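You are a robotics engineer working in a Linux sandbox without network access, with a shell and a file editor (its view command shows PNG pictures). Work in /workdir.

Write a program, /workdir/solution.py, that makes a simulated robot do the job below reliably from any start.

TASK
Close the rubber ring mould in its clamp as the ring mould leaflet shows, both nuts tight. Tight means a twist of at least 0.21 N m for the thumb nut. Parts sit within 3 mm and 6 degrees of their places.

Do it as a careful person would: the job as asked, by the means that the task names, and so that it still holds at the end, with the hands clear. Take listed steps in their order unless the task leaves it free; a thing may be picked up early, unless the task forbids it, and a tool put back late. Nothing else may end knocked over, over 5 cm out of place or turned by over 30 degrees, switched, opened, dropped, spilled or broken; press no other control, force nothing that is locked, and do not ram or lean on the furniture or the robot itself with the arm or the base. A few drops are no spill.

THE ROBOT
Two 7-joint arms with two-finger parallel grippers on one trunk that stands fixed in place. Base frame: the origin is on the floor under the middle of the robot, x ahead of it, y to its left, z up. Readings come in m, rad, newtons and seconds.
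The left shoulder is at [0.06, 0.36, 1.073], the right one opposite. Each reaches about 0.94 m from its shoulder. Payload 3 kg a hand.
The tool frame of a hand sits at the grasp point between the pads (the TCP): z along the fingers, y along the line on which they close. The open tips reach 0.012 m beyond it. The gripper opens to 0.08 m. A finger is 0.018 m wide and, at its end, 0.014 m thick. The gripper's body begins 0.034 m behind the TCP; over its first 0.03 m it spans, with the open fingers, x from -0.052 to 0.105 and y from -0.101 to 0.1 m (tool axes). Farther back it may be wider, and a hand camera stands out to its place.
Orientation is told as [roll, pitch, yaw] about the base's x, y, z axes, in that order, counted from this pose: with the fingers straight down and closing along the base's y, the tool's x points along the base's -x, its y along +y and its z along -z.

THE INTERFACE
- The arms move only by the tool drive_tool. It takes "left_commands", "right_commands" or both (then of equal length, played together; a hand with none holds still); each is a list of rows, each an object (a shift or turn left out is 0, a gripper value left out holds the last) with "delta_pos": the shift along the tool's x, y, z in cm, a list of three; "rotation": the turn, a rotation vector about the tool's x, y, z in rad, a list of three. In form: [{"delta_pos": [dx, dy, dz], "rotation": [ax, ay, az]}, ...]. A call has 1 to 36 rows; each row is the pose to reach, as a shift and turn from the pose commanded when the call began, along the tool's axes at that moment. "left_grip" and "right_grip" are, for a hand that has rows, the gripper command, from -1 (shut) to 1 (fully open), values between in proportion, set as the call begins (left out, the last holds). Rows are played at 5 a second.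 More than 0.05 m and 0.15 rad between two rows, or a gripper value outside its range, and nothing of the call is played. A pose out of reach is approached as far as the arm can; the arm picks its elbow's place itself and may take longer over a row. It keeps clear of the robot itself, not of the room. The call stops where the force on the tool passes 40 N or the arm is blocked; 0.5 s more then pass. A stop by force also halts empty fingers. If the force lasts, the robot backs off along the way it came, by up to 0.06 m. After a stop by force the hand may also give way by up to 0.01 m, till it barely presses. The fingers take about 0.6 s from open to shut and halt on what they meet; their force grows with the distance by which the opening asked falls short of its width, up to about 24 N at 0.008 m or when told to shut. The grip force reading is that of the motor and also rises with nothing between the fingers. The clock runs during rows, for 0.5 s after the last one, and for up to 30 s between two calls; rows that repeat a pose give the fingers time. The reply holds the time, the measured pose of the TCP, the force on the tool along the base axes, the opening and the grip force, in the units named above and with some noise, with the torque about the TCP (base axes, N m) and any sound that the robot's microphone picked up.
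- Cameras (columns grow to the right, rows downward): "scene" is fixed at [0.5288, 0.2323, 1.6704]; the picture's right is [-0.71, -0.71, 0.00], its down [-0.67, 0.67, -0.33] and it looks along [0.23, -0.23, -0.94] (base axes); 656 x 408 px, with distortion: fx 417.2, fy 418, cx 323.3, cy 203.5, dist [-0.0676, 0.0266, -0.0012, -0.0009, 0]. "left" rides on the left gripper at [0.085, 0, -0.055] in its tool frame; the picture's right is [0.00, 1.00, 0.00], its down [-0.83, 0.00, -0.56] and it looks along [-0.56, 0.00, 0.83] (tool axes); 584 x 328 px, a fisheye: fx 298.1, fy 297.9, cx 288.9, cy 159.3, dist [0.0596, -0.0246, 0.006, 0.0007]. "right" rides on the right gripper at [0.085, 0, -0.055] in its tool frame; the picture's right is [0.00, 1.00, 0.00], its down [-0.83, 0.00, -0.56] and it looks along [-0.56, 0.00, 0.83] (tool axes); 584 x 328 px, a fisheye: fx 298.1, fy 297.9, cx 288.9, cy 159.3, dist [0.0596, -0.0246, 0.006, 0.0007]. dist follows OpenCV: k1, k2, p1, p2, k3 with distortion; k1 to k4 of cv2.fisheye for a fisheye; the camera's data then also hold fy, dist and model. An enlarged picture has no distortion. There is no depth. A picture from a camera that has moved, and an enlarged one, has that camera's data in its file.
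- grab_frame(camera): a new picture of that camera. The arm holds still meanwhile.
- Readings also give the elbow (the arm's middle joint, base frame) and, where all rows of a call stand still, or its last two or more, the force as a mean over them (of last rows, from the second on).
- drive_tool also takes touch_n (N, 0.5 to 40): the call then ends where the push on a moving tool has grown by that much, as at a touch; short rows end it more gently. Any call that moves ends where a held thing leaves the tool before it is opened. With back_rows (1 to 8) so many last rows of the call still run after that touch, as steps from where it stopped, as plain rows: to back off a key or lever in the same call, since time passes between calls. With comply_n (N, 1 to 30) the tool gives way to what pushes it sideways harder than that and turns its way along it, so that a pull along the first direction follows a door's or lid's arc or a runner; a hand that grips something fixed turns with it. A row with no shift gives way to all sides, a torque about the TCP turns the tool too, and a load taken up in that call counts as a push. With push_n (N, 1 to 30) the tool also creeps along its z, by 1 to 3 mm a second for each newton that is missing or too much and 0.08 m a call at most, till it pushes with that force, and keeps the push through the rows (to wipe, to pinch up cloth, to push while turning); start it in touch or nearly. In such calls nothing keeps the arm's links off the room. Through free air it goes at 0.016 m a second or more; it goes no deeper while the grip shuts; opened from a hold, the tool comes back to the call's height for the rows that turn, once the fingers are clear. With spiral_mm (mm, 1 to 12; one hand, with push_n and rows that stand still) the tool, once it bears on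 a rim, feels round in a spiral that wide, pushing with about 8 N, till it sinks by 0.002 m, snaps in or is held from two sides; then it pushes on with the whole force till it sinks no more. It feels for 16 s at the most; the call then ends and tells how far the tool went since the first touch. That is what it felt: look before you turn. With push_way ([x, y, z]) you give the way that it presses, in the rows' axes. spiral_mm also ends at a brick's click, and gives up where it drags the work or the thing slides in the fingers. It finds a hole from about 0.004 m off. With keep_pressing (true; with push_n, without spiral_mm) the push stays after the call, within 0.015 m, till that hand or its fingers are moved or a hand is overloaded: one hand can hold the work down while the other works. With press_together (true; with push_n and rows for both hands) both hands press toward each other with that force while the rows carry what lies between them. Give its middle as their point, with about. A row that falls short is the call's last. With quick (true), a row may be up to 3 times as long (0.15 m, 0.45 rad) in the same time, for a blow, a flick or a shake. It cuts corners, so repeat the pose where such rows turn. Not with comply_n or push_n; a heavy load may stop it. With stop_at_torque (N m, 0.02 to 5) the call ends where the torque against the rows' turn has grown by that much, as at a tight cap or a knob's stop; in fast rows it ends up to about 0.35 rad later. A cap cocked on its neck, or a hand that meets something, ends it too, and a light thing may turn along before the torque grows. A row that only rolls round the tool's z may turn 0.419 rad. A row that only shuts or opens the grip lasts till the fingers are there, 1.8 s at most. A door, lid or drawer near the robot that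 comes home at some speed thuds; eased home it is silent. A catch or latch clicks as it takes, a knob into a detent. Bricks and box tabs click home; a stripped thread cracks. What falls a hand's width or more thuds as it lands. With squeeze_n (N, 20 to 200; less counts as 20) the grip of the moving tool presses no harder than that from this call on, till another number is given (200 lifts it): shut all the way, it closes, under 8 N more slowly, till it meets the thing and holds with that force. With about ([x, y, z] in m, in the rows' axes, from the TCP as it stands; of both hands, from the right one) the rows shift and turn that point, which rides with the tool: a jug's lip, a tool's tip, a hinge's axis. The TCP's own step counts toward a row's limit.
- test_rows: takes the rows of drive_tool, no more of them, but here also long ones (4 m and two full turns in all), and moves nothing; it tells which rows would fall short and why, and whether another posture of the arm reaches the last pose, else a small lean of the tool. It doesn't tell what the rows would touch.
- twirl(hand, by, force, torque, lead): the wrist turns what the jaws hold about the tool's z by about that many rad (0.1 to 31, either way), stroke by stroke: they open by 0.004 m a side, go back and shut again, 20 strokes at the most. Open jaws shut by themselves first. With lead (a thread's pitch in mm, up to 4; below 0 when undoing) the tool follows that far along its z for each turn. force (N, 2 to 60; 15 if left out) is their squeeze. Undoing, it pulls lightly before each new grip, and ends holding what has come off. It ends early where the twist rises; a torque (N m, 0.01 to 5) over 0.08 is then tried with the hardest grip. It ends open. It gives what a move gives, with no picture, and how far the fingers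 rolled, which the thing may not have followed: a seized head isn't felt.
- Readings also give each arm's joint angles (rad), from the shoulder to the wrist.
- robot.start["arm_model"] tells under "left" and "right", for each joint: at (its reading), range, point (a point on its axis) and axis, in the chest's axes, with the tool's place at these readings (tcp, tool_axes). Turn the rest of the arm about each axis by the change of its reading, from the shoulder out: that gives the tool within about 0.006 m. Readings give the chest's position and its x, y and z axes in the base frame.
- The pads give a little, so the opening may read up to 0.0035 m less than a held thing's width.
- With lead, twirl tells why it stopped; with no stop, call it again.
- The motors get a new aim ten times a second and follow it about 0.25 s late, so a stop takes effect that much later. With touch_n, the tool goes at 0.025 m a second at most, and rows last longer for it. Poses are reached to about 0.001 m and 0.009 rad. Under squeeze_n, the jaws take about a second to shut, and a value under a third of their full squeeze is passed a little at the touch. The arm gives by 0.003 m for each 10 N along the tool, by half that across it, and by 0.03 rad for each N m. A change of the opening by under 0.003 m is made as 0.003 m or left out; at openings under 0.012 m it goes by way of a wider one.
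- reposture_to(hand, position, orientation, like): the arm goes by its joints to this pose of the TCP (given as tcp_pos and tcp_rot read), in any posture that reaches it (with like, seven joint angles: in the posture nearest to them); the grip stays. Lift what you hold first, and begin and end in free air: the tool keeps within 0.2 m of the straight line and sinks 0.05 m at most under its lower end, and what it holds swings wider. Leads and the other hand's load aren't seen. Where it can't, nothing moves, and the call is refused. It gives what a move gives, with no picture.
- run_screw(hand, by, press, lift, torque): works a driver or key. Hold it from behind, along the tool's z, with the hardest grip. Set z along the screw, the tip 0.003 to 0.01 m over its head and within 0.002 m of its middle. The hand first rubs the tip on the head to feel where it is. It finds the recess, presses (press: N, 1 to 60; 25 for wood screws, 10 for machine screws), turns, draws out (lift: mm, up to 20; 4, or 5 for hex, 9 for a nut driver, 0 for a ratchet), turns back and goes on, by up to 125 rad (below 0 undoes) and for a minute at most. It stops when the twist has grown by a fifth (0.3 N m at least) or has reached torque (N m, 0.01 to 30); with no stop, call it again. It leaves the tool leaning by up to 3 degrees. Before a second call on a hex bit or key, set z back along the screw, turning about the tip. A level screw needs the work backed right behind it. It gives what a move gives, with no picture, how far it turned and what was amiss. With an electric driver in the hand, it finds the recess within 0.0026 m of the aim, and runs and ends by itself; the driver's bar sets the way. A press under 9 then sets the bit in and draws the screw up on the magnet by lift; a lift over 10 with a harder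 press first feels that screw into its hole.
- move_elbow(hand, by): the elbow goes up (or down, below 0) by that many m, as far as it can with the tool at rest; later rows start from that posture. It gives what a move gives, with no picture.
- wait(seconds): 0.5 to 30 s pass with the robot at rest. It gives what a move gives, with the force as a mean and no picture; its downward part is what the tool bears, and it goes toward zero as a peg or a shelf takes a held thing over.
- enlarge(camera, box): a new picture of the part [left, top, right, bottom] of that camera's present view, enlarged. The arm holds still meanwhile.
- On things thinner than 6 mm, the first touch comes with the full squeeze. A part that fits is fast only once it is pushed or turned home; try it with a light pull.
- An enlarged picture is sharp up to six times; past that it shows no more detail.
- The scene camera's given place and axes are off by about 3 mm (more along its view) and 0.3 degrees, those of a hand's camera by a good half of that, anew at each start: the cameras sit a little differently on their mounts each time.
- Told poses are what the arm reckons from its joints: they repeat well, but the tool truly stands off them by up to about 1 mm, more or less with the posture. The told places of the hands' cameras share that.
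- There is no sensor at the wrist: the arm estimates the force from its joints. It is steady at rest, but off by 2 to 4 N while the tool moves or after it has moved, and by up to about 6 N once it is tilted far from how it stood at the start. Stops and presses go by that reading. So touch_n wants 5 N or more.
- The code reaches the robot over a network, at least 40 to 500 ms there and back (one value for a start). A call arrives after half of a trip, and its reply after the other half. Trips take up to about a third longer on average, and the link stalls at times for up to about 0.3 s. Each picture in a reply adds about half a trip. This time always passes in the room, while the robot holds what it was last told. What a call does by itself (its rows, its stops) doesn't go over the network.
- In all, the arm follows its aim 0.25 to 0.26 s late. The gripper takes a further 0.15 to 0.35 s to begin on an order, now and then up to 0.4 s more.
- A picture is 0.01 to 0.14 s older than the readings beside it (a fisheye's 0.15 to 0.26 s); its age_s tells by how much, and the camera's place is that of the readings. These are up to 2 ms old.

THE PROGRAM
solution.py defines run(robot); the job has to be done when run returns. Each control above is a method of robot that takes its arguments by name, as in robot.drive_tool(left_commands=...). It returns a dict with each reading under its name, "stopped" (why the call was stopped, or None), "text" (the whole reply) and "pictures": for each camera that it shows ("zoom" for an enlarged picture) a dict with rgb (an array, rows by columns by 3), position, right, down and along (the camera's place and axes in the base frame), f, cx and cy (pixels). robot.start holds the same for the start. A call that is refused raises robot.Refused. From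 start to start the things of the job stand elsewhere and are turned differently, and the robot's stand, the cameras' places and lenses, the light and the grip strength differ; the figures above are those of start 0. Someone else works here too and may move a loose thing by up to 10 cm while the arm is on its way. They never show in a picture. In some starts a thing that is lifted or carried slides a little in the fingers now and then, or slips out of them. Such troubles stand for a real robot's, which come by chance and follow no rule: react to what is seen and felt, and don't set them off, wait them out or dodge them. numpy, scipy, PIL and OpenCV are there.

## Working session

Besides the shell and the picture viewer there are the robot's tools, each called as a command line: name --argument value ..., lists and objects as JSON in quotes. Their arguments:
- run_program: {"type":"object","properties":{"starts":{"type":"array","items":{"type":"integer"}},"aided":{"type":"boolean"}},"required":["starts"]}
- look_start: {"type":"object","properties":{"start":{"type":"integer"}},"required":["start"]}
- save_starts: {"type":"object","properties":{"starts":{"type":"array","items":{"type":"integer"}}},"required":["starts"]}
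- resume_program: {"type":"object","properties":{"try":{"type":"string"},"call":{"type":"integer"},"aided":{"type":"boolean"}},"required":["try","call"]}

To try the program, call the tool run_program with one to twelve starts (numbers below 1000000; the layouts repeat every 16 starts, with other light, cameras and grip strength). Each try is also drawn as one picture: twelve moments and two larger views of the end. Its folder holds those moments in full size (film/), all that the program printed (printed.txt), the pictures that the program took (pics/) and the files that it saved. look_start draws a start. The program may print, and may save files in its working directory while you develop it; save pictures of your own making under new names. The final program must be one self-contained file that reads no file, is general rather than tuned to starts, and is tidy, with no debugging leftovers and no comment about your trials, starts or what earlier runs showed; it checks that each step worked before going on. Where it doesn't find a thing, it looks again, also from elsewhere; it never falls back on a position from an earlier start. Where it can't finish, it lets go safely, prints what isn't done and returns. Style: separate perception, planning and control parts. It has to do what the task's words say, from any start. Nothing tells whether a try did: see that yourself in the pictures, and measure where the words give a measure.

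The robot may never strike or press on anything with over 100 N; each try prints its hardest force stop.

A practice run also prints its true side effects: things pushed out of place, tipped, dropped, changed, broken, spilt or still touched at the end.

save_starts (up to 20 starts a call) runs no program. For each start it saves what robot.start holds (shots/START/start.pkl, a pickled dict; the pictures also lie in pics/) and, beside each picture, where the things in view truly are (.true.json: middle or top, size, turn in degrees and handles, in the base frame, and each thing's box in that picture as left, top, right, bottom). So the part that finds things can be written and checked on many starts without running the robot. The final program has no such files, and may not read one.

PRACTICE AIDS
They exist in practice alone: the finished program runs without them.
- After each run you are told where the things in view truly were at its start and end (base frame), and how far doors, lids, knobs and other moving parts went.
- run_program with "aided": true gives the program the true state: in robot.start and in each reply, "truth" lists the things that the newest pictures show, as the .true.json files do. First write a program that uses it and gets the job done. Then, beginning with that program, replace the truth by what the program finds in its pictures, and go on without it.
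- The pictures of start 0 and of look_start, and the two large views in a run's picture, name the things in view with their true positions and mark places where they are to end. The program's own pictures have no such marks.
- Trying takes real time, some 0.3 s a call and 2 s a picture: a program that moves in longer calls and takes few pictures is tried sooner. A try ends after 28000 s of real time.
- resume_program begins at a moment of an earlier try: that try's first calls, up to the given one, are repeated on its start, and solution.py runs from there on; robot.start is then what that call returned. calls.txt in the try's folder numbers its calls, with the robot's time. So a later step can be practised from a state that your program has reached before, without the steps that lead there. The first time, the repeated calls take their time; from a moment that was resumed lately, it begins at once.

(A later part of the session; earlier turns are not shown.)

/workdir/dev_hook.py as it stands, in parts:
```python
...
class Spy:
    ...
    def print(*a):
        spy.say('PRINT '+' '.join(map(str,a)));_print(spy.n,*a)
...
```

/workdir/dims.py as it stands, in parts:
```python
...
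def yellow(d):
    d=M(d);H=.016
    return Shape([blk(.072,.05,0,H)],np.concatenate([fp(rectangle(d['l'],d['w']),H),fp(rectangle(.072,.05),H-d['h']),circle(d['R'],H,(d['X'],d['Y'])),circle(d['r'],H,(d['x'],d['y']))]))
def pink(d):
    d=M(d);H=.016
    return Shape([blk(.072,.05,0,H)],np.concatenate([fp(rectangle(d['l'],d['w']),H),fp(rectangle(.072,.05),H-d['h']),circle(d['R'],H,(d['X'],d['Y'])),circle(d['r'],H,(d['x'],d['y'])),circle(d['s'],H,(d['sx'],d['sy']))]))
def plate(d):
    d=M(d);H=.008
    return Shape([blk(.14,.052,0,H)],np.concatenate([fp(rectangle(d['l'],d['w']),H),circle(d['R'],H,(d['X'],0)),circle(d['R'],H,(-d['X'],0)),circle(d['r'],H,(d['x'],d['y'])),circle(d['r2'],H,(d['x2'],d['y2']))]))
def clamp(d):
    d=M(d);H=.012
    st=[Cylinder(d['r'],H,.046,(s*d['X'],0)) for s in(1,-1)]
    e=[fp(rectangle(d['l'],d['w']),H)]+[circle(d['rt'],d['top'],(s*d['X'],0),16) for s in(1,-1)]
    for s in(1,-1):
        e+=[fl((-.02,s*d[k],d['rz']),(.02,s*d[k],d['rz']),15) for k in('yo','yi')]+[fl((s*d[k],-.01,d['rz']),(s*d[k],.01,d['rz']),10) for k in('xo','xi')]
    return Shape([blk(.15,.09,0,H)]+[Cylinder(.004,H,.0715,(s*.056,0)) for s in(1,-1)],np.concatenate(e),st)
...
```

View /workdir/runs/086_start205/film.png

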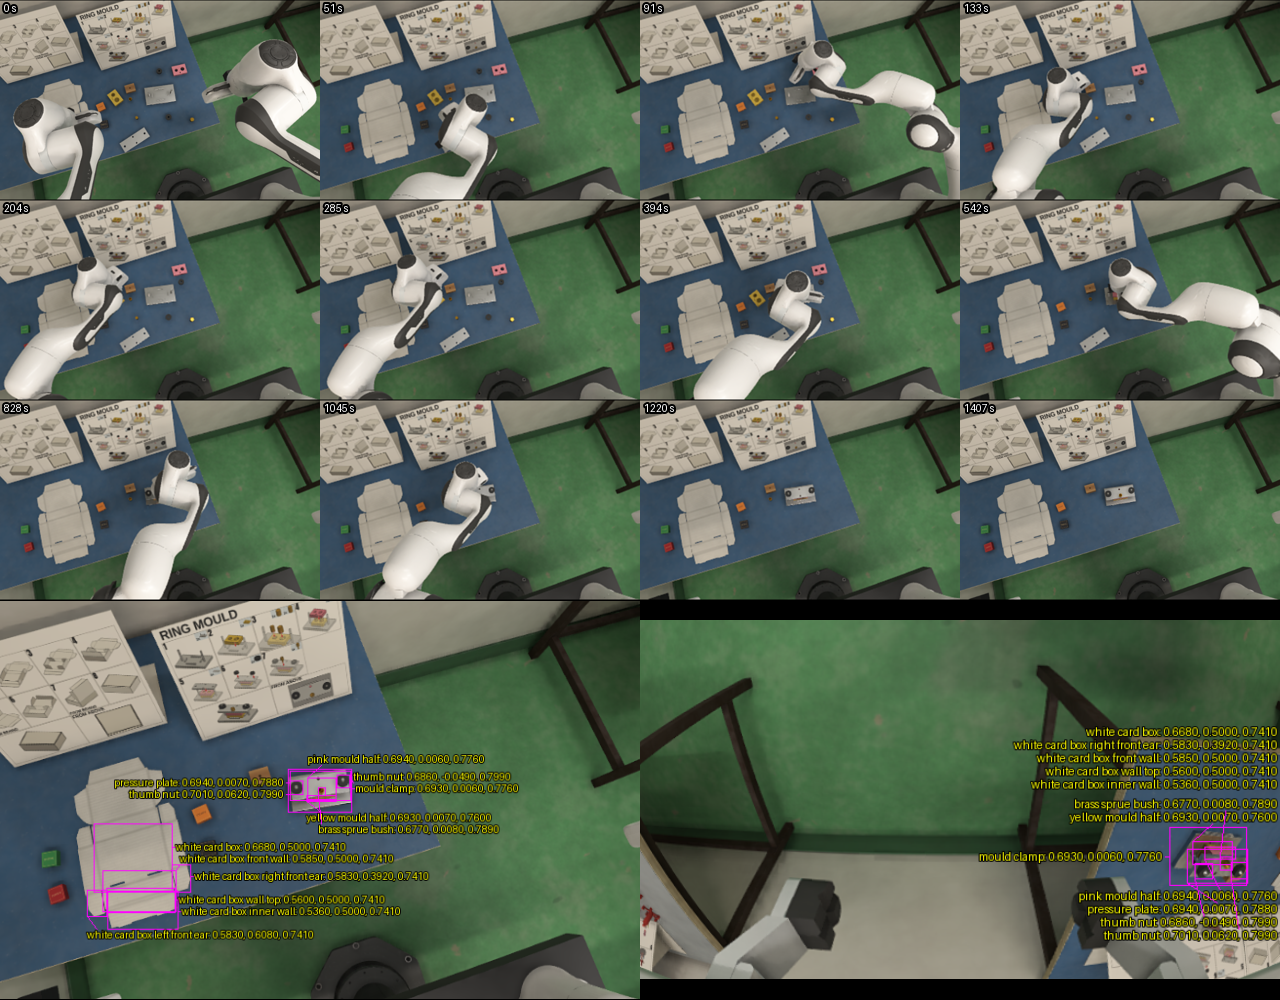

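run_program --starts '[207,208,209,211,212,213,214,215]'

```text
start 207: the program ran to its end; ended at 1275 s after 436 calls; force stops 2, the hardest at 52 N; side effects: none; picture: runs/087_start207/film.png
truly, at the start (base frame, m): mould clamp middle [0.801, -0.061, 0.776], turned 52.0 degrees; yellow mould half middle [0.626, 0.18, 0.748], turned 99.0 degrees; pink mould half middle [0.695, -0.216, 0.748], turned -60.0 degrees; pressure plate middle [0.666, -0.065, 0.744], turned -96.0 degrees; slim brass core middle [0.793, 0.178, 0.751], turned 157.0 degrees; stout brass core middle [0.577, 0.042, 0.751], turned 163.0 degrees; brass sprue bush middle [0.875, 0.102, 0.757], turned 117.0 degrees; thumb nut middle [0.589, -0.033, 0.747], turned 140.0 degrees; thumb nut middle [0.654, 0.086, 0.747], turned 113.0 degrees; black case middle [0.68, 0.26, 0.749], turned -94.0 degrees; white card box right front ear middle [0.633, 0.342, 0.741], turned to -0.0 degrees (shut 90.0, open 0.0); white card box right side middle [0.718, 0.342, 0.741], turned to 0.0 degrees (shut 90.0, open 0.0); orange case middle [0.77, 0.255, 0.749], turned -82.0 degrees; white card box inner wall middle [0.586, 0.45, 0.741], turned to 0.0 degrees (shut 90.0, open 0.0); white card box wall top middle [0.61, 0.45, 0.741], turned to -0.0 degrees (shut 90.0, open 0.0); white card box front wall middle [0.635, 0.45, 0.741], turned to -0.0 degrees (shut 90.0, open 0.0)
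truly, at the end (base frame, m): mould clamp middle [0.764, -0.034, 0.776], turned 100.0 degrees; yellow mould half middle [0.764, -0.033, 0.76], turned 101.0 degrees; pink mould half middle [0.763, -0.034, 0.776], turned 101.0 degrees; pressure plate middle [0.764, -0.033, 0.788], turned -80.0 degrees; slim brass core middle [0.767, -0.05, 0.771], turned 158.0 degrees; stout brass core middle [0.761, -0.018, 0.771], turned 157.0 degrees; brass sprue bush middle [0.781, -0.031, 0.789], turned 129.0 degrees; thumb nut middle [0.774, -0.089, 0.799], turned 33.0 degrees; thumb nut middle [0.754, 0.021, 0.799], turned 31.0 degrees; white card box inner wall middle [0.586, 0.45, 0.741], turned to 0.0 degrees (shut 90.0, open 0.0); white card box wall top middle [0.61, 0.45, 0.741], turned to -0.0 degrees (shut 90.0, open 0.0); white card box left front ear middle [0.633, 0.558, 0.741], turned to -0.0 degrees (shut 90.0, open 0.0); white card box front wall middle [0.635, 0.45, 0.741], turned to -0.0 degrees (shut 90.0, open 0.0); white card box right front ear middle [0.633, 0.342, 0.741], turned to -0.0 degrees (shut 90.0, open 0.0)
truly, parts that move: white card box right front ear turns from 90 (shut) to 0 (open) degrees: -0 at the start, -0 to -0 on the way, -0 at the end; white card box right side turns from 90 (shut) to 0 (open) degrees: 0 at the start, 0 to 0 on the way, 0 at the end; white card box inner wall turns from 90 (shut) to 0 (open) degrees: 0 at the start, 0 to 0 on the way, 0 at the end; white card box wall top turns from 90 (shut) to 0 (open) degrees: -0 at the start, -0 to -0 on the way, -0 at the end; white card box front wall turns from 90 (shut) to 0 (open) degrees: -0 at the start, -0 to -0 on the way, -0 at the end; white card box left front ear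 turns from 90 (shut) to 0 (open) degrees: -0 at the start, -0 to -0 on the way, -0 at the end; white card box right back ear turns from 90 (shut) to 0 (open) degrees: 0 at the start, 0 to 0 on the way, 0 at the end; white card box right lid wing turns from 90 (shut) to 0 (open) degrees: 0 at the start, 0 to 0 on the way, 0 at the end
Set back: the part slipped out of the fingers.
Set back: the clamp is not where it was.
The mould is closed and both nuts are tight.

start 208: the program ran to its end; ended at 1269 s after 378 calls; force stops 0; side effects: none; picture: runs/087_start208/film.png
truly, at the start (base frame, m): mould clamp middle [0.764, 0.002, 0.776], turned -3.0 degrees; yellow mould half middle [0.642, 0.108, 0.748], turned 103.0 degrees; pink mould half middle [0.736, 0.148, 0.748], turned -25.0 degrees; pressure plate middle [0.606, -0.03, 0.744], turned -93.0 degrees; slim brass core middle [0.758, 0.222, 0.751], turned -47.0 degrees; stout brass core middle [0.607, 0.304, 0.751], turned -114.0 degrees; brass sprue bush middle [0.835, -0.176, 0.757], turned 112.0 degrees; thumb nut middle [0.83, -0.106, 0.747], turned -139.0 degrees; thumb nut middle [0.584, -0.17, 0.747], turned -52.0 degrees; black case middle [0.68, 0.31, 0.749], turned -94.0 degrees; white card box right front ear middle [0.633, 0.392, 0.741], turned to -0.0 degrees (shut 90.0, open 0.0); orange case middle [0.77, 0.305, 0.749], turned -82.0 degrees; white card box right side middle [0.718, 0.392, 0.741], turned to 0.0 degrees (shut 90.0, open 0.0)
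truly, at the end (base frame, m): mould clamp middle [0.718, -0.09, 0.776], turned -9.0 degrees; yellow mould half middle [0.718, -0.09, 0.76], turned -9.0 degrees; pink mould half middle [0.718, -0.09, 0.776], turned -9.0 degrees; pressure plate middle [0.719, -0.09, 0.788], turned 171.0 degrees; slim brass core middle [0.701, -0.087, 0.771], turned -56.0 degrees; stout brass core middle [0.734, -0.093, 0.771], turned -122.0 degrees; brass sprue bush middle [0.716, -0.107, 0.789], turned 115.0 degrees; thumb nut middle [0.662, -0.081, 0.799], turned 107.0 degrees; thumb nut middle [0.773, -0.098, 0.799], turned -145.0 degrees; white card box inner wall middle [0.586, 0.5, 0.741], turned to 0.0 degrees (shut 90.0, open 0.0); white card box wall top middle [0.61, 0.5, 0.741], turned to -0.0 degrees (shut 90.0, open 0.0); white card box front wall middle [0.635, 0.5, 0.741], turned to -0.0 degrees (shut 90.0, open 0.0); white card box right front ear middle [0.633, 0.392, 0.741], turned to -0.0 degrees (shut 90.0, open 0.0); white card box left front ear middle [0.633, 0.608, 0.741], turned to -0.0 degrees (shut 90.0, open 0.0)
truly, parts that move: white card box right front ear turns from 90 (shut) to 0 (open) degrees: -0 at the start, -0 to -0 on the way, -0 at the end; white card box right side turns from 90 (shut) to 0 (open) degrees: 0 at the start, 0 to 0 on the way, 0 at the end; white card box inner wall turns from 90 (shut) to 0 (open) degrees: 0 at the start, 0 to 0 on the way, 0 at the end; white card box wall top turns from 90 (shut) to 0 (open) degrees: -0 at the start, -0 to -0 on the way, -0 at the end; white card box front wall turns from 90 (shut) to 0 (open) degrees: -0 at the start, -0 to -0 on the way, -0 at the end; white card box left front ear turns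 from 90 (shut) to 0 (open) degrees: -0 at the start, -0 to -0 on the way, -0 at the end; white card box right back ear turns from 90 (shut) to 0 (open) degrees: 0 at the start, 0 to 0 on the way, 0 at the end; white card box right lid wing turns from 90 (shut) to 0 (open) degrees: 0 at the start, 0 to 0 on the way, 0 at the end
Set back: the thumb nut is not where it was.
The mould is closed and both nuts are tight.

start 209: the program ran to its end; ended at 1110 s after 367 calls; force stops 0; side effects: none; picture: runs/087_start209/film.png
truly, at the start (base frame, m): mould clamp middle [0.663, 0.028, 0.776], turned 5.0 degrees; yellow mould half middle [0.503, 0.28, 0.748], turned 40.0 degrees; pink mould half middle [0.424, -0.088, 0.748], turned 105.0 degrees; pressure plate middle [0.469, 0.055, 0.744], turned -95.0 degrees; slim brass core middle [0.504, -0.087, 0.751], turned -56.0 degrees; stout brass core middle [0.625, 0.294, 0.751], turned 83.0 degrees; brass sprue bush middle [0.638, -0.107, 0.757], turned 61.0 degrees; thumb nut middle [0.513, 0.183, 0.747], turned -101.0 degrees; thumb nut middle [0.566, -0.069, 0.747], turned -145.0 degrees; bush block middle [0.67, 0.19, 0.75], turned -90.0 degrees; black case middle [0.53, 0.36, 0.749], turned -94.0 degrees; orange case middle [0.62, 0.355, 0.749], turned -82.0 degrees; white card box right front ear middle [0.483, 0.442, 0.741], turned to -0.0 degrees (shut 90.0, open 0.0); white card box right side middle [0.568, 0.442, 0.741], turned to 0.0 degrees (shut 90.0, open 0.0); white card box right back ear middle [0.651, 0.442, 0.741], turned to 0.0 degrees (shut 90.0, open 0.0); ring mould leaflet middle [0.906, 0.15, 0.873], turned -97.0 degrees
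truly, at the end (base frame, m): mould clamp middle [0.648, 0.025, 0.776], turned 0.0 degrees; yellow mould half middle [0.648, 0.026, 0.76], turned -1.0 degrees; pink mould half middle [0.648, 0.026, 0.776], turned -1.0 degrees; pressure plate middle [0.649, 0.025, 0.788], turned 180.0 degrees; slim brass core middle [0.631, 0.026, 0.771], turned -57.0 degrees; stout brass core middle [0.664, 0.026, 0.771], turned 81.0 degrees; brass sprue bush middle [0.648, 0.009, 0.789], turned 59.0 degrees; thumb nut middle [0.704, 0.025, 0.799], turned 139.0 degrees; thumb nut middle [0.592, 0.026, 0.799], turned 147.0 degrees; white card box inner wall middle [0.436, 0.55, 0.741], turned to 0.0 degrees (shut 90.0, open 0.0); white card box wall top middle [0.46, 0.55, 0.741], turned to -0.0 degrees (shut 90.0, open 0.0); white card box front wall middle [0.485, 0.55, 0.741], turned to -0.0 degrees (shut 90.0, open 0.0); white card box right front ear middle [0.483, 0.442, 0.741], turned to -0.0 degrees (shut 90.0, open 0.0); white card box left front ear middle [0.483, 0.658, 0.741], turned to -0.0 degrees (shut 90.0, open 0.0); black case middle [0.53, 0.36, 0.749], turned -94.0 degrees; white card box middle [0.568, 0.55, 0.741], turned -90.0 degrees
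truly, parts that move: white card box right front ear turns from 90 (shut) to 0 (open) degrees: -0 at the start, -0 to -0 on the way, -0 at the end; white card box right side turns from 90 (shut) to 0 (open) degrees: 0 at the start, 0 to 0 on the way, 0 at the end; white card box right back ear turns from 90 (shut) to 0 (open) degrees: 0 at the start, 0 to 0 on the way, 0 at the end; white card box inner wall turns from 90 (shut) to 0 (open) degrees: 0 at the start, 0 to 0 on the way, 0 at the end; white card box wall top turns from 90 (shut) to 0 (open) degrees: -0 at the start, -0 to -0 on the way, -0 at the end; white card box front wall turns from 90 (shut) to 0 (open) degrees: -0 at the start, -0 to -0 on the way, -0 at the end; white card box left front ear turns from 90 (shut) to 0 (open) degrees: -0 at the start, -0 to -0 on the way, -0 at the end; white card box right lid wing turns from 90 (shut) to 0 (open) degrees: 0 at the start, 0 to 0 on the way, 0 at the end
The mould is closed and both nuts are tight.

start 211: the program ran to its end; ended at 1018 s after 334 calls; force stops 0; side effects: none; picture: runs/087_start211/film.png
truly, at the start (base frame, m): mould clamp middle [0.559, -0.043, 0.776], turned 38.0 degrees; yellow mould half middle [0.479, 0.184, 0.748], turned -167.0 degrees; pink mould half middle [0.632, -0.213, 0.748], turned 62.0 degrees; pressure plate middle [0.608, 0.179, 0.744], turned 179.0 degrees; slim brass core middle [0.396, -0.037, 0.751], turned -170.0 degrees; stout brass core middle [0.689, -0.122, 0.751], turned 23.0 degrees; brass sprue bush middle [0.703, -0.001, 0.757], turned 166.0 degrees; thumb nut middle [0.564, 0.09, 0.747], turned 109.0 degrees; thumb nut middle [0.519, -0.217, 0.747], turned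 164.0 degrees; black case middle [0.53, 0.26, 0.749], turned -94.0 degrees; bush block middle [0.67, 0.09, 0.75], turned -90.0 degrees; orange case middle [0.62, 0.255, 0.749], turned -82.0 degrees; white card box right front ear middle [0.483, 0.342, 0.741], turned to -0.0 degrees (shut 90.0, open 0.0); white card box right side middle [0.568, 0.342, 0.741], turned to 0.0 degrees (shut 90.0, open 0.0); white card box right back ear middle [0.651, 0.342, 0.741], turned to 0.0 degrees (shut 90.0, open 0.0); white card box right lid wing middle [0.732, 0.352, 0.741], turned to 0.0 degrees (shut 90.0, open 0.0)
truly, at the end (base frame, m): mould clamp middle [0.556, -0.04, 0.776], turned 37.0 degrees; yellow mould half middle [0.557, -0.04, 0.76], turned 37.0 degrees; pink mould half middle [0.557, -0.039, 0.776], turned 38.0 degrees; pressure plate middle [0.556, -0.041, 0.788], turned 37.0 degrees; slim brass core middle [0.544, -0.05, 0.771], turned -174.0 degrees; stout brass core middle [0.57, -0.03, 0.771], turned 16.0 degrees; brass sprue bush middle [0.568, -0.053, 0.789], turned 159.0 degrees; thumb nut middle [0.511, -0.074, 0.799], turned 41.0 degrees; thumb nut middle [0.601, -0.006, 0.799], turned 107.0 degrees; white card box inner wall middle [0.436, 0.45, 0.741], turned to 0.0 degrees (shut 90.0, open 0.0); white card box wall top middle [0.46, 0.45, 0.741], turned to -0.0 degrees (shut 90.0, open 0.0); white card box front wall middle [0.485, 0.45, 0.741], turned to -0.0 degrees (shut 90.0, open 0.0); white card box left front ear middle [0.483, 0.558, 0.741], turned to -0.0 degrees (shut 90.0, open 0.0); white card box right front ear middle [0.483, 0.342, 0.741], turned to -0.0 degrees (shut 90.0, open 0.0); red case middle [0.53, 0.64, 0.749], turned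 -85.0 degrees; white card box middle [0.568, 0.45, 0.741], turned -90.0 degrees
truly, parts that move: white card box right front ear turns from 90 (shut) to 0 (open) degrees: -0 at the start, -0 to -0 on the way, -0 at the end; white card box right side turns from 90 (shut) to 0 (open) degrees: 0 at the start, 0 to 0 on the way, 0 at the end; white card box right back ear turns from 90 (shut) to 0 (open) degrees: 0 at the start, 0 to 0 on the way, 0 at the end; white card box right lid wing turns from 90 (shut) to 0 (open) degrees: 0 at the start, 0 to 0 on the way, 0 at the end; white card box inner wall turns from 90 (shut) to 0 (open) degrees: 0 at the start, 0 to 0 on the way, 0 at the end; white card box wall top turns from 90 (shut) to 0 (open) degrees: -0 at the start, -0 to -0 on the way, -0 at the end; white card box front wall turns from 90 (shut) to 0 (open) degrees: -0 at the start, -0 to -0 on the way, -0 at the end; white card box left front ear turns from 90 (shut) to 0 (open) degrees: -0 at the start, -0 to -0 on the way, -0 at the end
The mould is closed and both nuts are tight.

start 212: the program ran to its end; ended at 1026 s after 324 calls; force stops 1, the hardest at 40 N; side effects: none; picture: runs/087_start212/film.png
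truly, at the start (base frame, m): mould clamp middle [0.729, 0.117, 0.776], turned 162.0 degrees; yellow mould half middle [0.507, 0.245, 0.748], turned -46.0 degrees; pink mould half middle [0.7, -0.009, 0.748], turned 68.0 degrees; pressure plate middle [0.554, 0.003, 0.744], turned -71.0 degrees; slim brass core middle [0.779, 0.254, 0.751], turned -33.0 degrees; stout brass core middle [0.817, 0.241, 0.751], turned 173.0 degrees; brass sprue bush middle [0.527, 0.129, 0.757], turned -31.0 degrees; thumb nut middle [0.469, -0.045, 0.747], turned -11.0 degrees; thumb nut middle [0.508, -0.107, 0.747], turned 20.0 degrees; black case middle [0.58, 0.41, 0.749], turned -94.0 degrees; orange case middle [0.67, 0.405, 0.749], turned -82.0 degrees; white card box right front ear middle [0.533, 0.492, 0.741], turned to -0.0 degrees (shut 90.0, open 0.0); bush block middle [0.72, 0.24, 0.75], turned -90.0 degrees; white card box right side middle [0.618, 0.492, 0.741], turned to 0.0 degrees (shut 90.0, open 0.0); white card box right back ear middle [0.701, 0.492, 0.741], turned to 0.0 degrees (shut 90.0, open 0.0); white card box front wall middle [0.535, 0.6, 0.741], turned to -0.0 degrees (shut 90.0, open 0.0)
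truly, at the end (base frame, m): mould clamp middle [0.727, 0.117, 0.776], turned 159.0 degrees; yellow mould half middle [0.727, 0.117, 0.76], turned 159.0 degrees; pink mould half middle [0.727, 0.118, 0.776], turned 159.0 degrees; pressure plate middle [0.727, 0.118, 0.788], turned -20.0 degrees; slim brass core middle [0.743, 0.111, 0.771], turned -35.0 degrees; stout brass core middle [0.713, 0.123, 0.771], turned 169.0 degrees; brass sprue bush middle [0.734, 0.133, 0.789], turned -36.0 degrees; thumb nut middle [0.779, 0.098, 0.799], turned -103.0 degrees; thumb nut middle [0.674, 0.137, 0.799], turned -75.0 degrees; white card box inner wall middle [0.486, 0.6, 0.741], turned to 0.0 degrees (shut 90.0, open 0.0); white card box right front ear middle [0.533, 0.492, 0.741], turned to -0.0 degrees (shut 90.0, open 0.0); white card box wall top middle [0.51, 0.6, 0.741], turned to -0.0 degrees (shut 90.0, open 0.0); white card box front wall middle [0.535, 0.6, 0.741], turned to -0.0 degrees (shut 90.0, open 0.0); black case middle [0.58, 0.41, 0.749], turned -94.0 degrees; white card box right side middle [0.618, 0.492, 0.741], turned to 0.0 degrees (shut 90.0, open 0.0); white card box left front ear middle [0.533, 0.708, 0.741], turned to -0.0 degrees (shut 90.0, open 0.0)
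truly, parts that move: white card box right front ear turns from 90 (shut) to 0 (open) degrees: -0 at the start, -0 to -0 on the way, -0 at the end; white card box right side turns from 90 (shut) to 0 (open) degrees: 0 at the start, 0 to 0 on the way, 0 at the end; white card box right back ear turns from 90 (shut) to 0 (open) degrees: 0 at the start, 0 to 0 on the way, 0 at the end; white card box front wall turns from 90 (shut) to 0 (open) degrees: -0 at the start, -0 to -0 on the way, -0 at the end; white card box inner wall turns from 90 (shut) to 0 (open) degrees: 0 at the start, 0 to 0 on the way, 0 at the end; white card box wall top turns from 90 (shut) to 0 (open) degrees: -0 at the start, -0 to -0 on the way, -0 at the end; white card box left front ear turns from 90 (shut) to 0 (open) degrees: -0 at the start, -0 to -0 on the way, -0 at the end; white card box right lid wing turns from 90 (shut) to 0 (open) degrees: 0 at the start, 0 to 0 on the way, 0 at the end
The mould is closed and both nuts are tight.

start 213: the program ran to its end; ended at 1367 s after 486 calls; force stops 0; side effects: none; picture: runs/087_start213/film.png
truly, at the start (base frame, m): mould clamp middle [0.743, -0.032, 0.776], turned 165.0 degrees; yellow mould half middle [0.675, 0.309, 0.748], turned -71.0 degrees; pink mould half middle [0.706, 0.101, 0.748], turned 86.0 degrees; pressure plate middle [0.568, 0.151, 0.744], turned -78.0 degrees; slim brass core middle [0.747, 0.318, 0.751], turned -178.0 degrees; stout brass core middle [0.902, 0.154, 0.751], turned 166.0 degrees; brass sprue bush middle [0.642, 0.185, 0.757], turned -60.0 degrees; thumb nut middle [0.75, 0.214, 0.747], turned 41.0 degrees; thumb nut middle [0.6, -0.105, 0.747], turned 52.0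 degrees; black case middle [0.68, 0.41, 0.749], turned -94.0 degrees; white card box right front ear middle [0.633, 0.492, 0.741], turned to -0.0 degrees (shut 90.0, open 0.0); orange case middle [0.77, 0.405, 0.749], turned -82.0 degrees; white card box right side middle [0.718, 0.492, 0.741], turned to 0.0 degrees (shut 90.0, open 0.0)
truly, at the end (base frame, m): mould clamp middle [0.688, -0.04, 0.776], turned 163.0 degrees; yellow mould half middle [0.689, -0.04, 0.76], turned 163.0 degrees; pink mould half middle [0.689, -0.04, 0.776], turned 163.0 degrees; pressure plate middle [0.688, -0.039, 0.788], turned -17.0 degrees; slim brass core middle [0.705, -0.045, 0.771], turned 179.0 degrees; stout brass core middle [0.674, -0.035, 0.771], turned -140.0 degrees; brass sprue bush middle [0.694, -0.023, 0.789], turned -62.0 degrees; thumb nut middle [0.635, -0.024, 0.799], turned -30.0 degrees; thumb nut middle [0.742, -0.056, 0.799], turned -55.0 degrees; white card box inner wall middle [0.586, 0.6, 0.741], turned to 0.0 degrees (shut 90.0, open 0.0); white card box wall top middle [0.61, 0.6, 0.741], turned to -0.0 degrees (shut 90.0, open 0.0); white card box right front ear middle [0.633, 0.492, 0.741], turned to -0.0 degrees (shut 90.0, open 0.0); white card box front wall middle [0.635, 0.6, 0.741], turned to -0.0 degrees (shut 90.0, open 0.0)
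truly, parts that move: white card box right front ear turns from 90 (shut) to 0 (open) degrees: -0 at the start, -0 to -0 on the way, -0 at the end; white card box right side turns from 90 (shut) to 0 (open) degrees: 0 at the start, 0 to 0 on the way, 0 at the end; white card box inner wall turns from 90 (shut) to 0 (open) degrees: 0 at the start, 0 to 0 on the way, 0 at the end; white card box wall top turns from 90 (shut) to 0 (open) degrees: -0 at the start, -0 to -0 on the way, -0 at the end; white card box front wall turns from 90 (shut) to 0 (open) degrees: -0 at the start, -0 to -0 on the way, -0 at the end; white card box right back ear turns from 90 (shut) to 0 (open) degrees: 0 at the start, 0 to 0 on the way, 0 at the end; white card box right lid wing turns from 90 (shut) to 0 (open) degrees: 0 at the start, 0 to 0 on the way, 0 at the end
Set back: the right hand met something on its way.
Set back: the yellow mould half does not go home.
Set back: the stout core is not where it was.
The mould is closed and both nuts are tight.

start 214: the program ran to its end; ended at 1177 s after 385 calls; force stops 0; side effects: none; picture: runs/087_start214/film.png
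truly, at the start (base frame, m): mould clamp middle [0.759, -0.02, 0.776], turned -164.0 degrees; yellow mould half middle [0.795, -0.171, 0.748], turned -78.0 degrees; pink mould half middle [0.602, -0.073, 0.748], turned 81.0 degrees; pressure plate middle [0.513, -0.064, 0.744], turned 102.0 degrees; slim brass core middle [0.578, 0.089, 0.751], turned 97.0 degrees; stout brass core middle [0.642, 0.057, 0.751], turned 145.0 degrees; brass sprue bush middle [0.87, 0.13, 0.757], turned -90.0 degrees; thumb nut middle [0.711, -0.238, 0.747], turned -47.0 degrees; thumb nut middle [0.545, -0.212, 0.747], turned -30.0 degrees; black case middle [0.63, 0.26, 0.749], turned -94.0 degrees; white card box right front ear middle [0.583, 0.342, 0.741], turned to -0.0 degrees (shut 90.0, open 0.0); white card box right side middle [0.668, 0.342, 0.741], turned to 0.0 degrees (shut 90.0, open 0.0); orange case middle [0.72, 0.255, 0.749], turned -82.0 degrees; white card box inner wall middle [0.536, 0.45, 0.741], turned to 0.0 degrees (shut 90.0, open 0.0); white card box wall top middle [0.56, 0.45, 0.741], turned to -0.0 degrees (shut 90.0, open 0.0); white card box front wall middle [0.585, 0.45, 0.741], turned to -0.0 degrees (shut 90.0, open 0.0)
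truly, at the end (base frame, m): mould clamp middle [0.719, -0.021, 0.776], turned 150.0 degrees; yellow mould half middle [0.719, -0.02, 0.76], turned 150.0 degrees; pink mould half middle [0.719, -0.02, 0.776], turned 150.0 degrees; pressure plate middle [0.719, -0.02, 0.788], turned 149.0 degrees; slim brass core middle [0.734, -0.029, 0.771], turned 79.0 degrees; stout brass core middle [0.705, -0.012, 0.771], turned 144.0 degrees; brass sprue bush middle [0.728, -0.006, 0.789], turned -90.0 degrees; thumb nut middle [0.67, 0.008, 0.799], turned -158.0 degrees; thumb nut middle [0.767, -0.049, 0.799], turned -160.0 degrees; white card box inner wall middle [0.536, 0.45, 0.741], turned to 0.0 degrees (shut 90.0, open 0.0); white card box wall top middle [0.56, 0.45, 0.741], turned to -0.0 degrees (shut 90.0, open 0.0); white card box left front ear middle [0.583, 0.558, 0.741], turned to -0.0 degrees (shut 90.0, open 0.0); white card box front wall middle [0.585, 0.45, 0.741], turned to -0.0 degrees (shut 90.0, open 0.0); white card box right front ear middle [0.583, 0.342, 0.741], turned to -0.0 degrees (shut 90.0, open 0.0); red case middle [0.63, 0.64, 0.749], turned -85.0 degrees; white card box middle [0.668, 0.45, 0.741], turned -90.0 degrees
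truly, parts that move: white card box right front ear turns from 90 (shut) to 0 (open) degrees: -0 at the start, -0 to -0 on the way, -0 at the end; white card box right side turns from 90 (shut) to 0 (open) degrees: 0 at the start, 0 to 0 on the way, 0 at the end; white card box inner wall turns from 90 (shut) to 0 (open) degrees: 0 at the start, 0 to 0 on the way, 0 at the end; white card box wall top turns from 90 (shut) to 0 (open) degrees: -0 at the start, -0 to -0 on the way, -0 at the end; white card box front wall turns from 90 (shut) to 0 (open) degrees: -0 at the start, -0 to -0 on the way, -0 at the end; white card box left front ear turns from 90 (shut) to 0 (open) degrees: -0 at the start, -0 to -0 on the way, -0 at the end; white card box right back ear turns from 90 (shut) to 0 (open) degrees: 0 at the start, 0 to 0 on the way, 0 at the end; white card box right lid wing turns from 90 (shut) to 0 (open) degrees: 0 at the start, 0 to 0 on the way, 0 at the end
The mould is closed and both nuts are tight.

start 215: the program ran to its end; ended at 1041 s after 331 calls; force stops 0; side effects: none; picture: runs/087_start215/film.png
truly, at the start (base frame, m): mould clamp middle [0.688, 0.02, 0.776], turned -165.0 degrees; yellow mould half middle [0.543, -0.004, 0.748], turned 15.0 degrees; pink mould half middle [0.62, -0.116, 0.748], turned -41.0 degrees; pressure plate middle [0.475, 0.147, 0.744], turned -81.0 degrees; slim brass core middle [0.458, 0.262, 0.751], turned -91.0 degrees; stout brass core middle [0.543, -0.119, 0.751], turned 146.0 degrees; brass sprue bush middle [0.71, 0.204, 0.757], turned 140.0 degrees; thumb nut middle [0.471, -0.136, 0.747], turned -5.0 degrees; thumb nut middle [0.745, -0.182, 0.747], turned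 157.0 degrees; black case middle [0.53, 0.31, 0.749], turned -94.0 degrees; white card box right front ear middle [0.483, 0.392, 0.741], turned to -0.0 degrees (shut 90.0, open 0.0); orange case middle [0.62, 0.305, 0.749], turned -82.0 degrees; white card box right side middle [0.568, 0.392, 0.741], turned to 0.0 degrees (shut 90.0, open 0.0); white card box right back ear middle [0.651, 0.392, 0.741], turned to 0.0 degrees (shut 90.0, open 0.0); white card box front wall middle [0.485, 0.5, 0.741], turned to -0.0 degrees (shut 90.0, open 0.0); white card box wall top middle [0.46, 0.5, 0.741], turned to -0.0 degrees (shut 90.0, open 0.0)
truly, at the end (base frame, m): mould clamp middle [0.687, 0.02, 0.776], turned -166.0 degrees; yellow mould half middle [0.687, 0.02, 0.76], turned -166.0 degrees; pink mould half middle [0.687, 0.019, 0.776], turned -166.0 degrees; pressure plate middle [0.687, 0.02, 0.788], turned -166.0 degrees; slim brass core middle [0.704, 0.023, 0.771], turned -93.0 degrees; stout brass core middle [0.672, 0.016, 0.771], turned 145.0 degrees; brass sprue bush middle [0.683, 0.036, 0.789], turned 137.0 degrees; thumb nut middle [0.741, 0.033, 0.799], turned -64.0 degrees; thumb nut middle [0.632, 0.007, 0.799], turned 84.0 degrees; white card box inner wall middle [0.436, 0.5, 0.741], turned to 0.0 degrees (shut 90.0, open 0.0); white card box wall top middle [0.46, 0.5, 0.741], turned to -0.0 degrees (shut 90.0, open 0.0); white card box front wall middle [0.485, 0.5, 0.741], turned to -0.0 degrees (shut 90.0, open 0.0); white card box left front ear middle [0.483, 0.608, 0.741], turned to -0.0 degrees (shut 90.0, open 0.0); white card box right front ear middle [0.483, 0.392, 0.741], turned to -0.0 degrees (shut 90.0, open 0.0); white card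 box middle [0.568, 0.5, 0.741], turned -90.0 degrees; white card box left side middle [0.568, 0.608, 0.741], turned to 0.0 degrees (shut 90.0, open 0.0)
truly, parts that move: white card box right front ear turns from 90 (shut) to 0 (open) degrees: -0 at the start, -0 to -0 on the way, -0 at the end; white card box right side turns from 90 (shut) to 0 (open) degrees: 0 at the start, 0 to 0 on the way, 0 at the end; white card box right back ear turns from 90 (shut) to 0 (open) degrees: 0 at the start, 0 to 0 on the way, 0 at the end; white card box front wall turns from 90 (shut) to 0 (open) degrees: -0 at the start, -0 to -0 on the way, -0 at the end; white card box wall top turns from 90 (shut) to 0 (open) degrees: -0 at the start, -0 to -0 on the way, -0 at the end; white card box inner wall turns from 90 (shut) to 0 (open) degrees: 0 at the start, 0 to 0 on the way, 0 at the end; white card box left front ear turns from 90 (shut) to 0 (open) degrees: -0 at the start, -0 to -0 on the way, -0 at the end; white card box left side turns from 90 (shut) to 0 (open) degrees: 0 at the start, 0 to 0 on the way, 0 at the end
The mould is closed and both nuts are tight.
```

```bash
cd /workdir; cat > /tmp/chk.py <<'E'
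import numpy as np
# clamp(x,y,yaw) yellow(x,y,yaw) pink(x,y,yaw) plate(x,y,yaw) slim stout bush nut nut, in mm and degrees
D={194:[574,35,104,574,36,103,573,37,103,574,36,-77,577,20,570,52,590,40,587,-19,561,90],
200:[563,9,-116,563,8,-116,564,8,-116,564,9,64,571,24,557,-6,549,16,588,59,538,-41],
201:[724,64,-90,725,63,-90,725,64,-90,725,64,-90,725,80,725,48,708,63,724,120,724,8],
202:[633,108,-83,633,108,-83,632,108,-83,632,108,97,631,125,635,92,616,105,640,52,626,163],
203:[678,-18,-103,678,-18,-103,679,-19,-103,678,-17,-103,682,-2,675,-34,662,-15,666,-72,690,37],
204:[689,-79,-90,690,-78,-90,690,-77,-91,690,-78,-91,690,-61,690,-94,674,-77,690,-23,689,-135],
205:[693,6,-98,693,7,-98,694,6,-98,694,7,82,696,23,692,-9,677,8,686,-49,701,62],
206:[625,-86,-94,625,-86,-94,626,-86,-94,626,-86,86,627,-69,625,-102,609,-85,629,-30,621,-142],
207:[764,-34,100,764,-33,101,763,-34,101,764,-33,-80,767,-50,761,-18,781,-31,774,-89,754,21],
208:[718,-90,-9,718,-90,-9,718,-90,-9,719,-90,171,701,-87,734,-93,716,-107,662,-81,773,-98],
209:[648,25,0,648,26,-1,648,26,-1,649,25,180,631,26,664,26,648,9,704,25,592,26],
211:[556,-40,37,557,-40,37,557,-39,38,556,-41,37,544,-50,570,-30,568,-53,511,-74,601,-6],
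212:[727,117,159,727,117,159,727,118,159,727,118,-20,743,111,713,123,734,133,779,98,674,137],
213:[688,-40,163,689,-40,163,689,-40,163,688,-39,-17,705,-45,674,-35,694,-23,635,-24,742,-56],
214:[719,-21,150,719,-20,150,719,-20,150,719,-20,149,734,-29,705,-12,728,-6,670,8,767,-49],
215:[687,20,-166,687,20,-166,687,19,-166,687,20,-166,704,23,672,16,683,36,741,33,632,7]}
for s,d in D.items():
    a=np.radians(d[2]);R=np.array([[np.cos(a),np.sin(a)],[-np.sin(a),np.cos(a)]]);L=lambda i:R@(np.array(d[i:i+2])-d[:2])
    e=[np.linalg.norm(L(i)) for i in(3,6,9)]+[np.linalg.norm(L(12)-(-16,0)),np.linalg.norm(L(14)-(16,0)),np.linalg.norm(L(16)-(0,-16.5))]+[np.linalg.norm(np.abs(L(i))-(56,0)) for i in(18,20)]
    t=[abs((d[5]-d[2]+180)%360-180),abs((d[8]-d[2]+180)%360-180),abs((d[11]-d[2]+90)%180-90)]
    print(s,round(max(e),1),'mm',max(t),'deg')
E
python /tmp/chk.py; md5sum solution.py /tmp/solution_final5.py runs/087_start215/solution.py; grep -n "#" solution.py | grep -v "=====" ; grep -n -i "open(\|pickle\|truth\|imread\|imwrite\|debug\|trial" solution.py; grep -n "print(" solution.py; head -23 solution.py
```

```text
194 2.2 mm 1 deg
200 1.4 mm 0 deg
201 1.4 mm 0 deg
202 1.2 mm 0 deg
203 1.4 mm 0 deg
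204 2.5 mm 1 deg
205 1.5 mm 0 deg
206 1.4 mm 0 deg
207 1.0 mm 1 deg
208 1.3 mm 0 deg
209 1.4 mm 1 deg
211 2.1 mm 1 deg
212 1.2 mm 1 deg
213 1.7 mm 0 deg
214 1.1 mm 1 deg
215 1.7 mm 0 deg
053ac91709d698e26828046963eeda21  solution.py
053ac91709d698e26828046963eeda21  /tmp/solution_final5.py
053ac91709d698e26828046963eeda21  runs/087_start215/solution.py
25:# Geometry
210:# The shapes of the parts and of the hand
361:# Perception
1243:# Planning
1939:# Control
2200:    # ---- looking ----
2336:    # ---- handling ----
2498:    # ---- the nuts ----
2567:    # ---- the whole job ----
877:        trial = scores_of(moved, turned)
878:        better = trial > scores
879:        middles[better], axes[better], scores[better] = moved[better], turned[better], trial[better]
244:    def footprint(self):
2600:            print(f"Planning anew: {change}.")
2639:            print(f"Set back: {trouble}.")
2652:        print(f"Not done: {'; '.join(self.left_to_do())}." if self.left_to_do() else "The mould is closed and both nuts are tight.")
"""Close the rubber ring mould in its clamp, in the order of the leaflet.

The file has five parts: geometry, the shapes of the things, perception, planning and control.
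Lengths are in metres, poses are 4 x 4 matrices, and a part's origin is the middle of its underside.
"""
import copy
import itertools
from contextlib import contextmanager, suppress
from dataclasses import dataclass, field, replace
from functools import cached_property, lru_cache

import cv2
import numpy as np
from scipy import ndimage
from scipy.spatial.transform import Rotation

MM = 0.001


class Trouble(Exception):
    """A step did not work out."""
```

View /workdir/runs/087_start213/film.png

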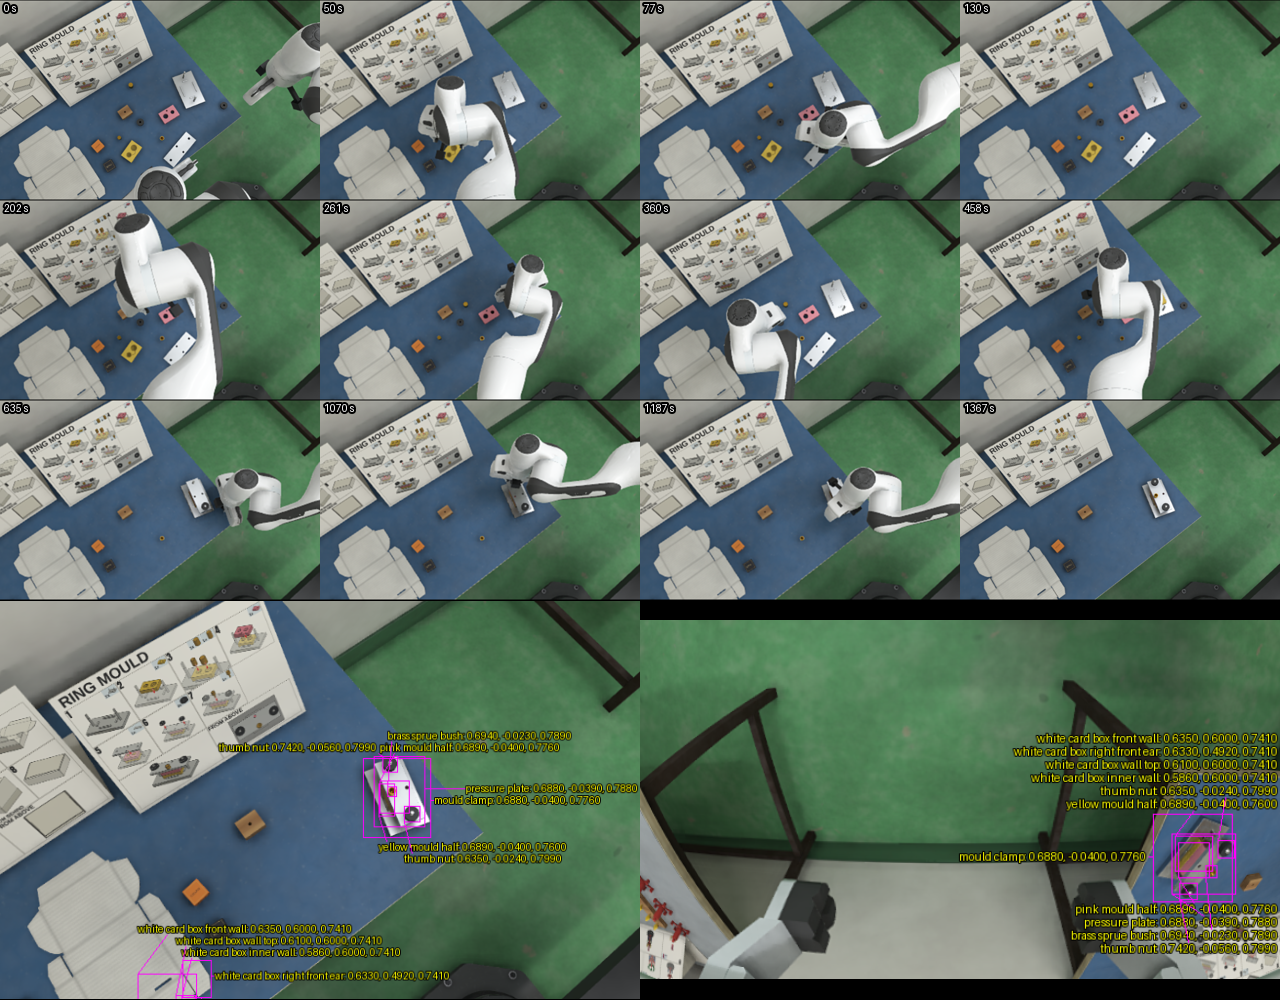

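View /workdir/runs/087_start207/film.png

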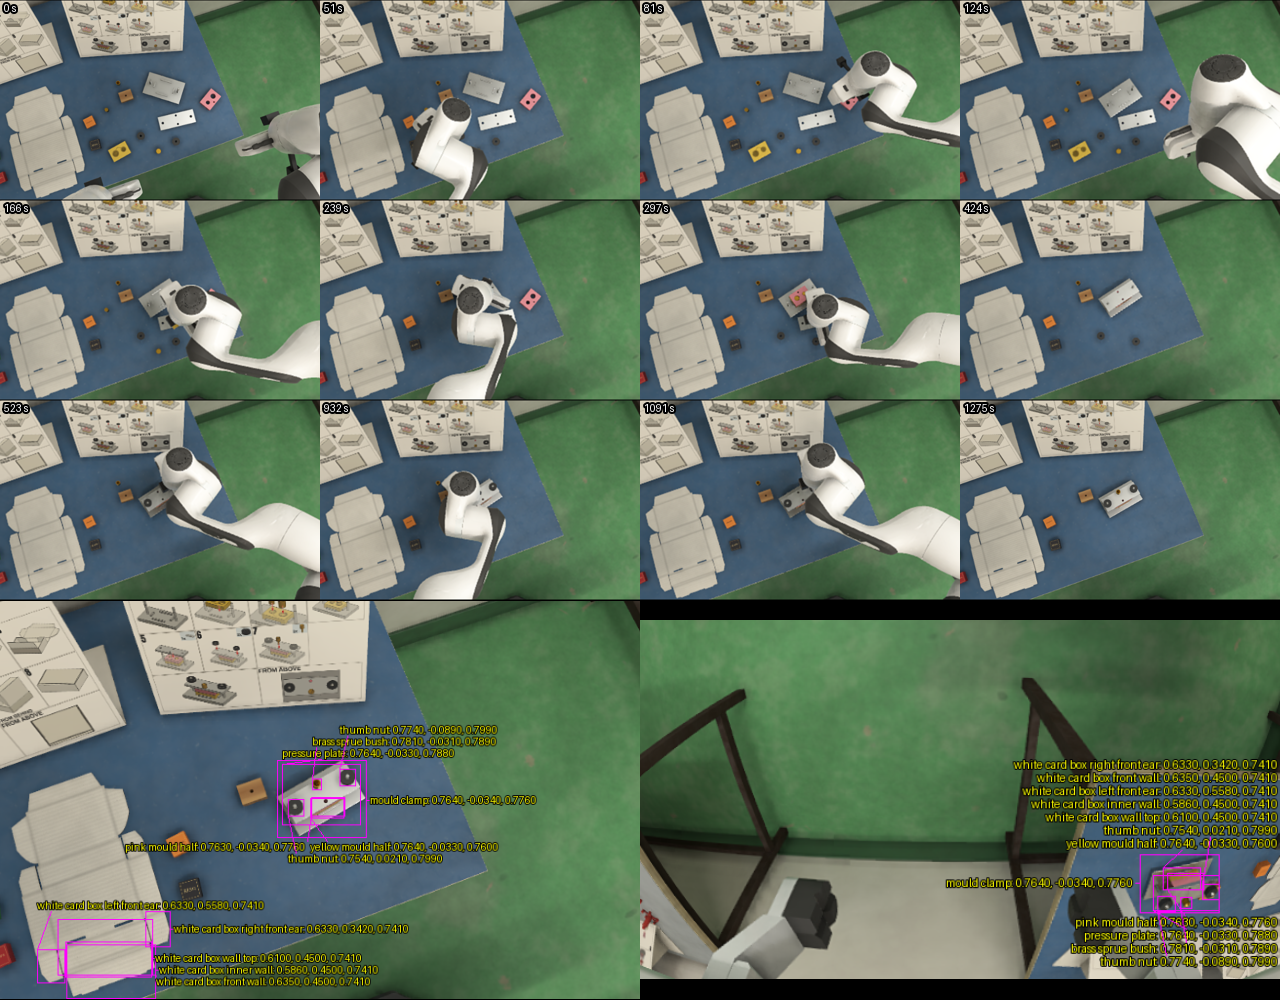

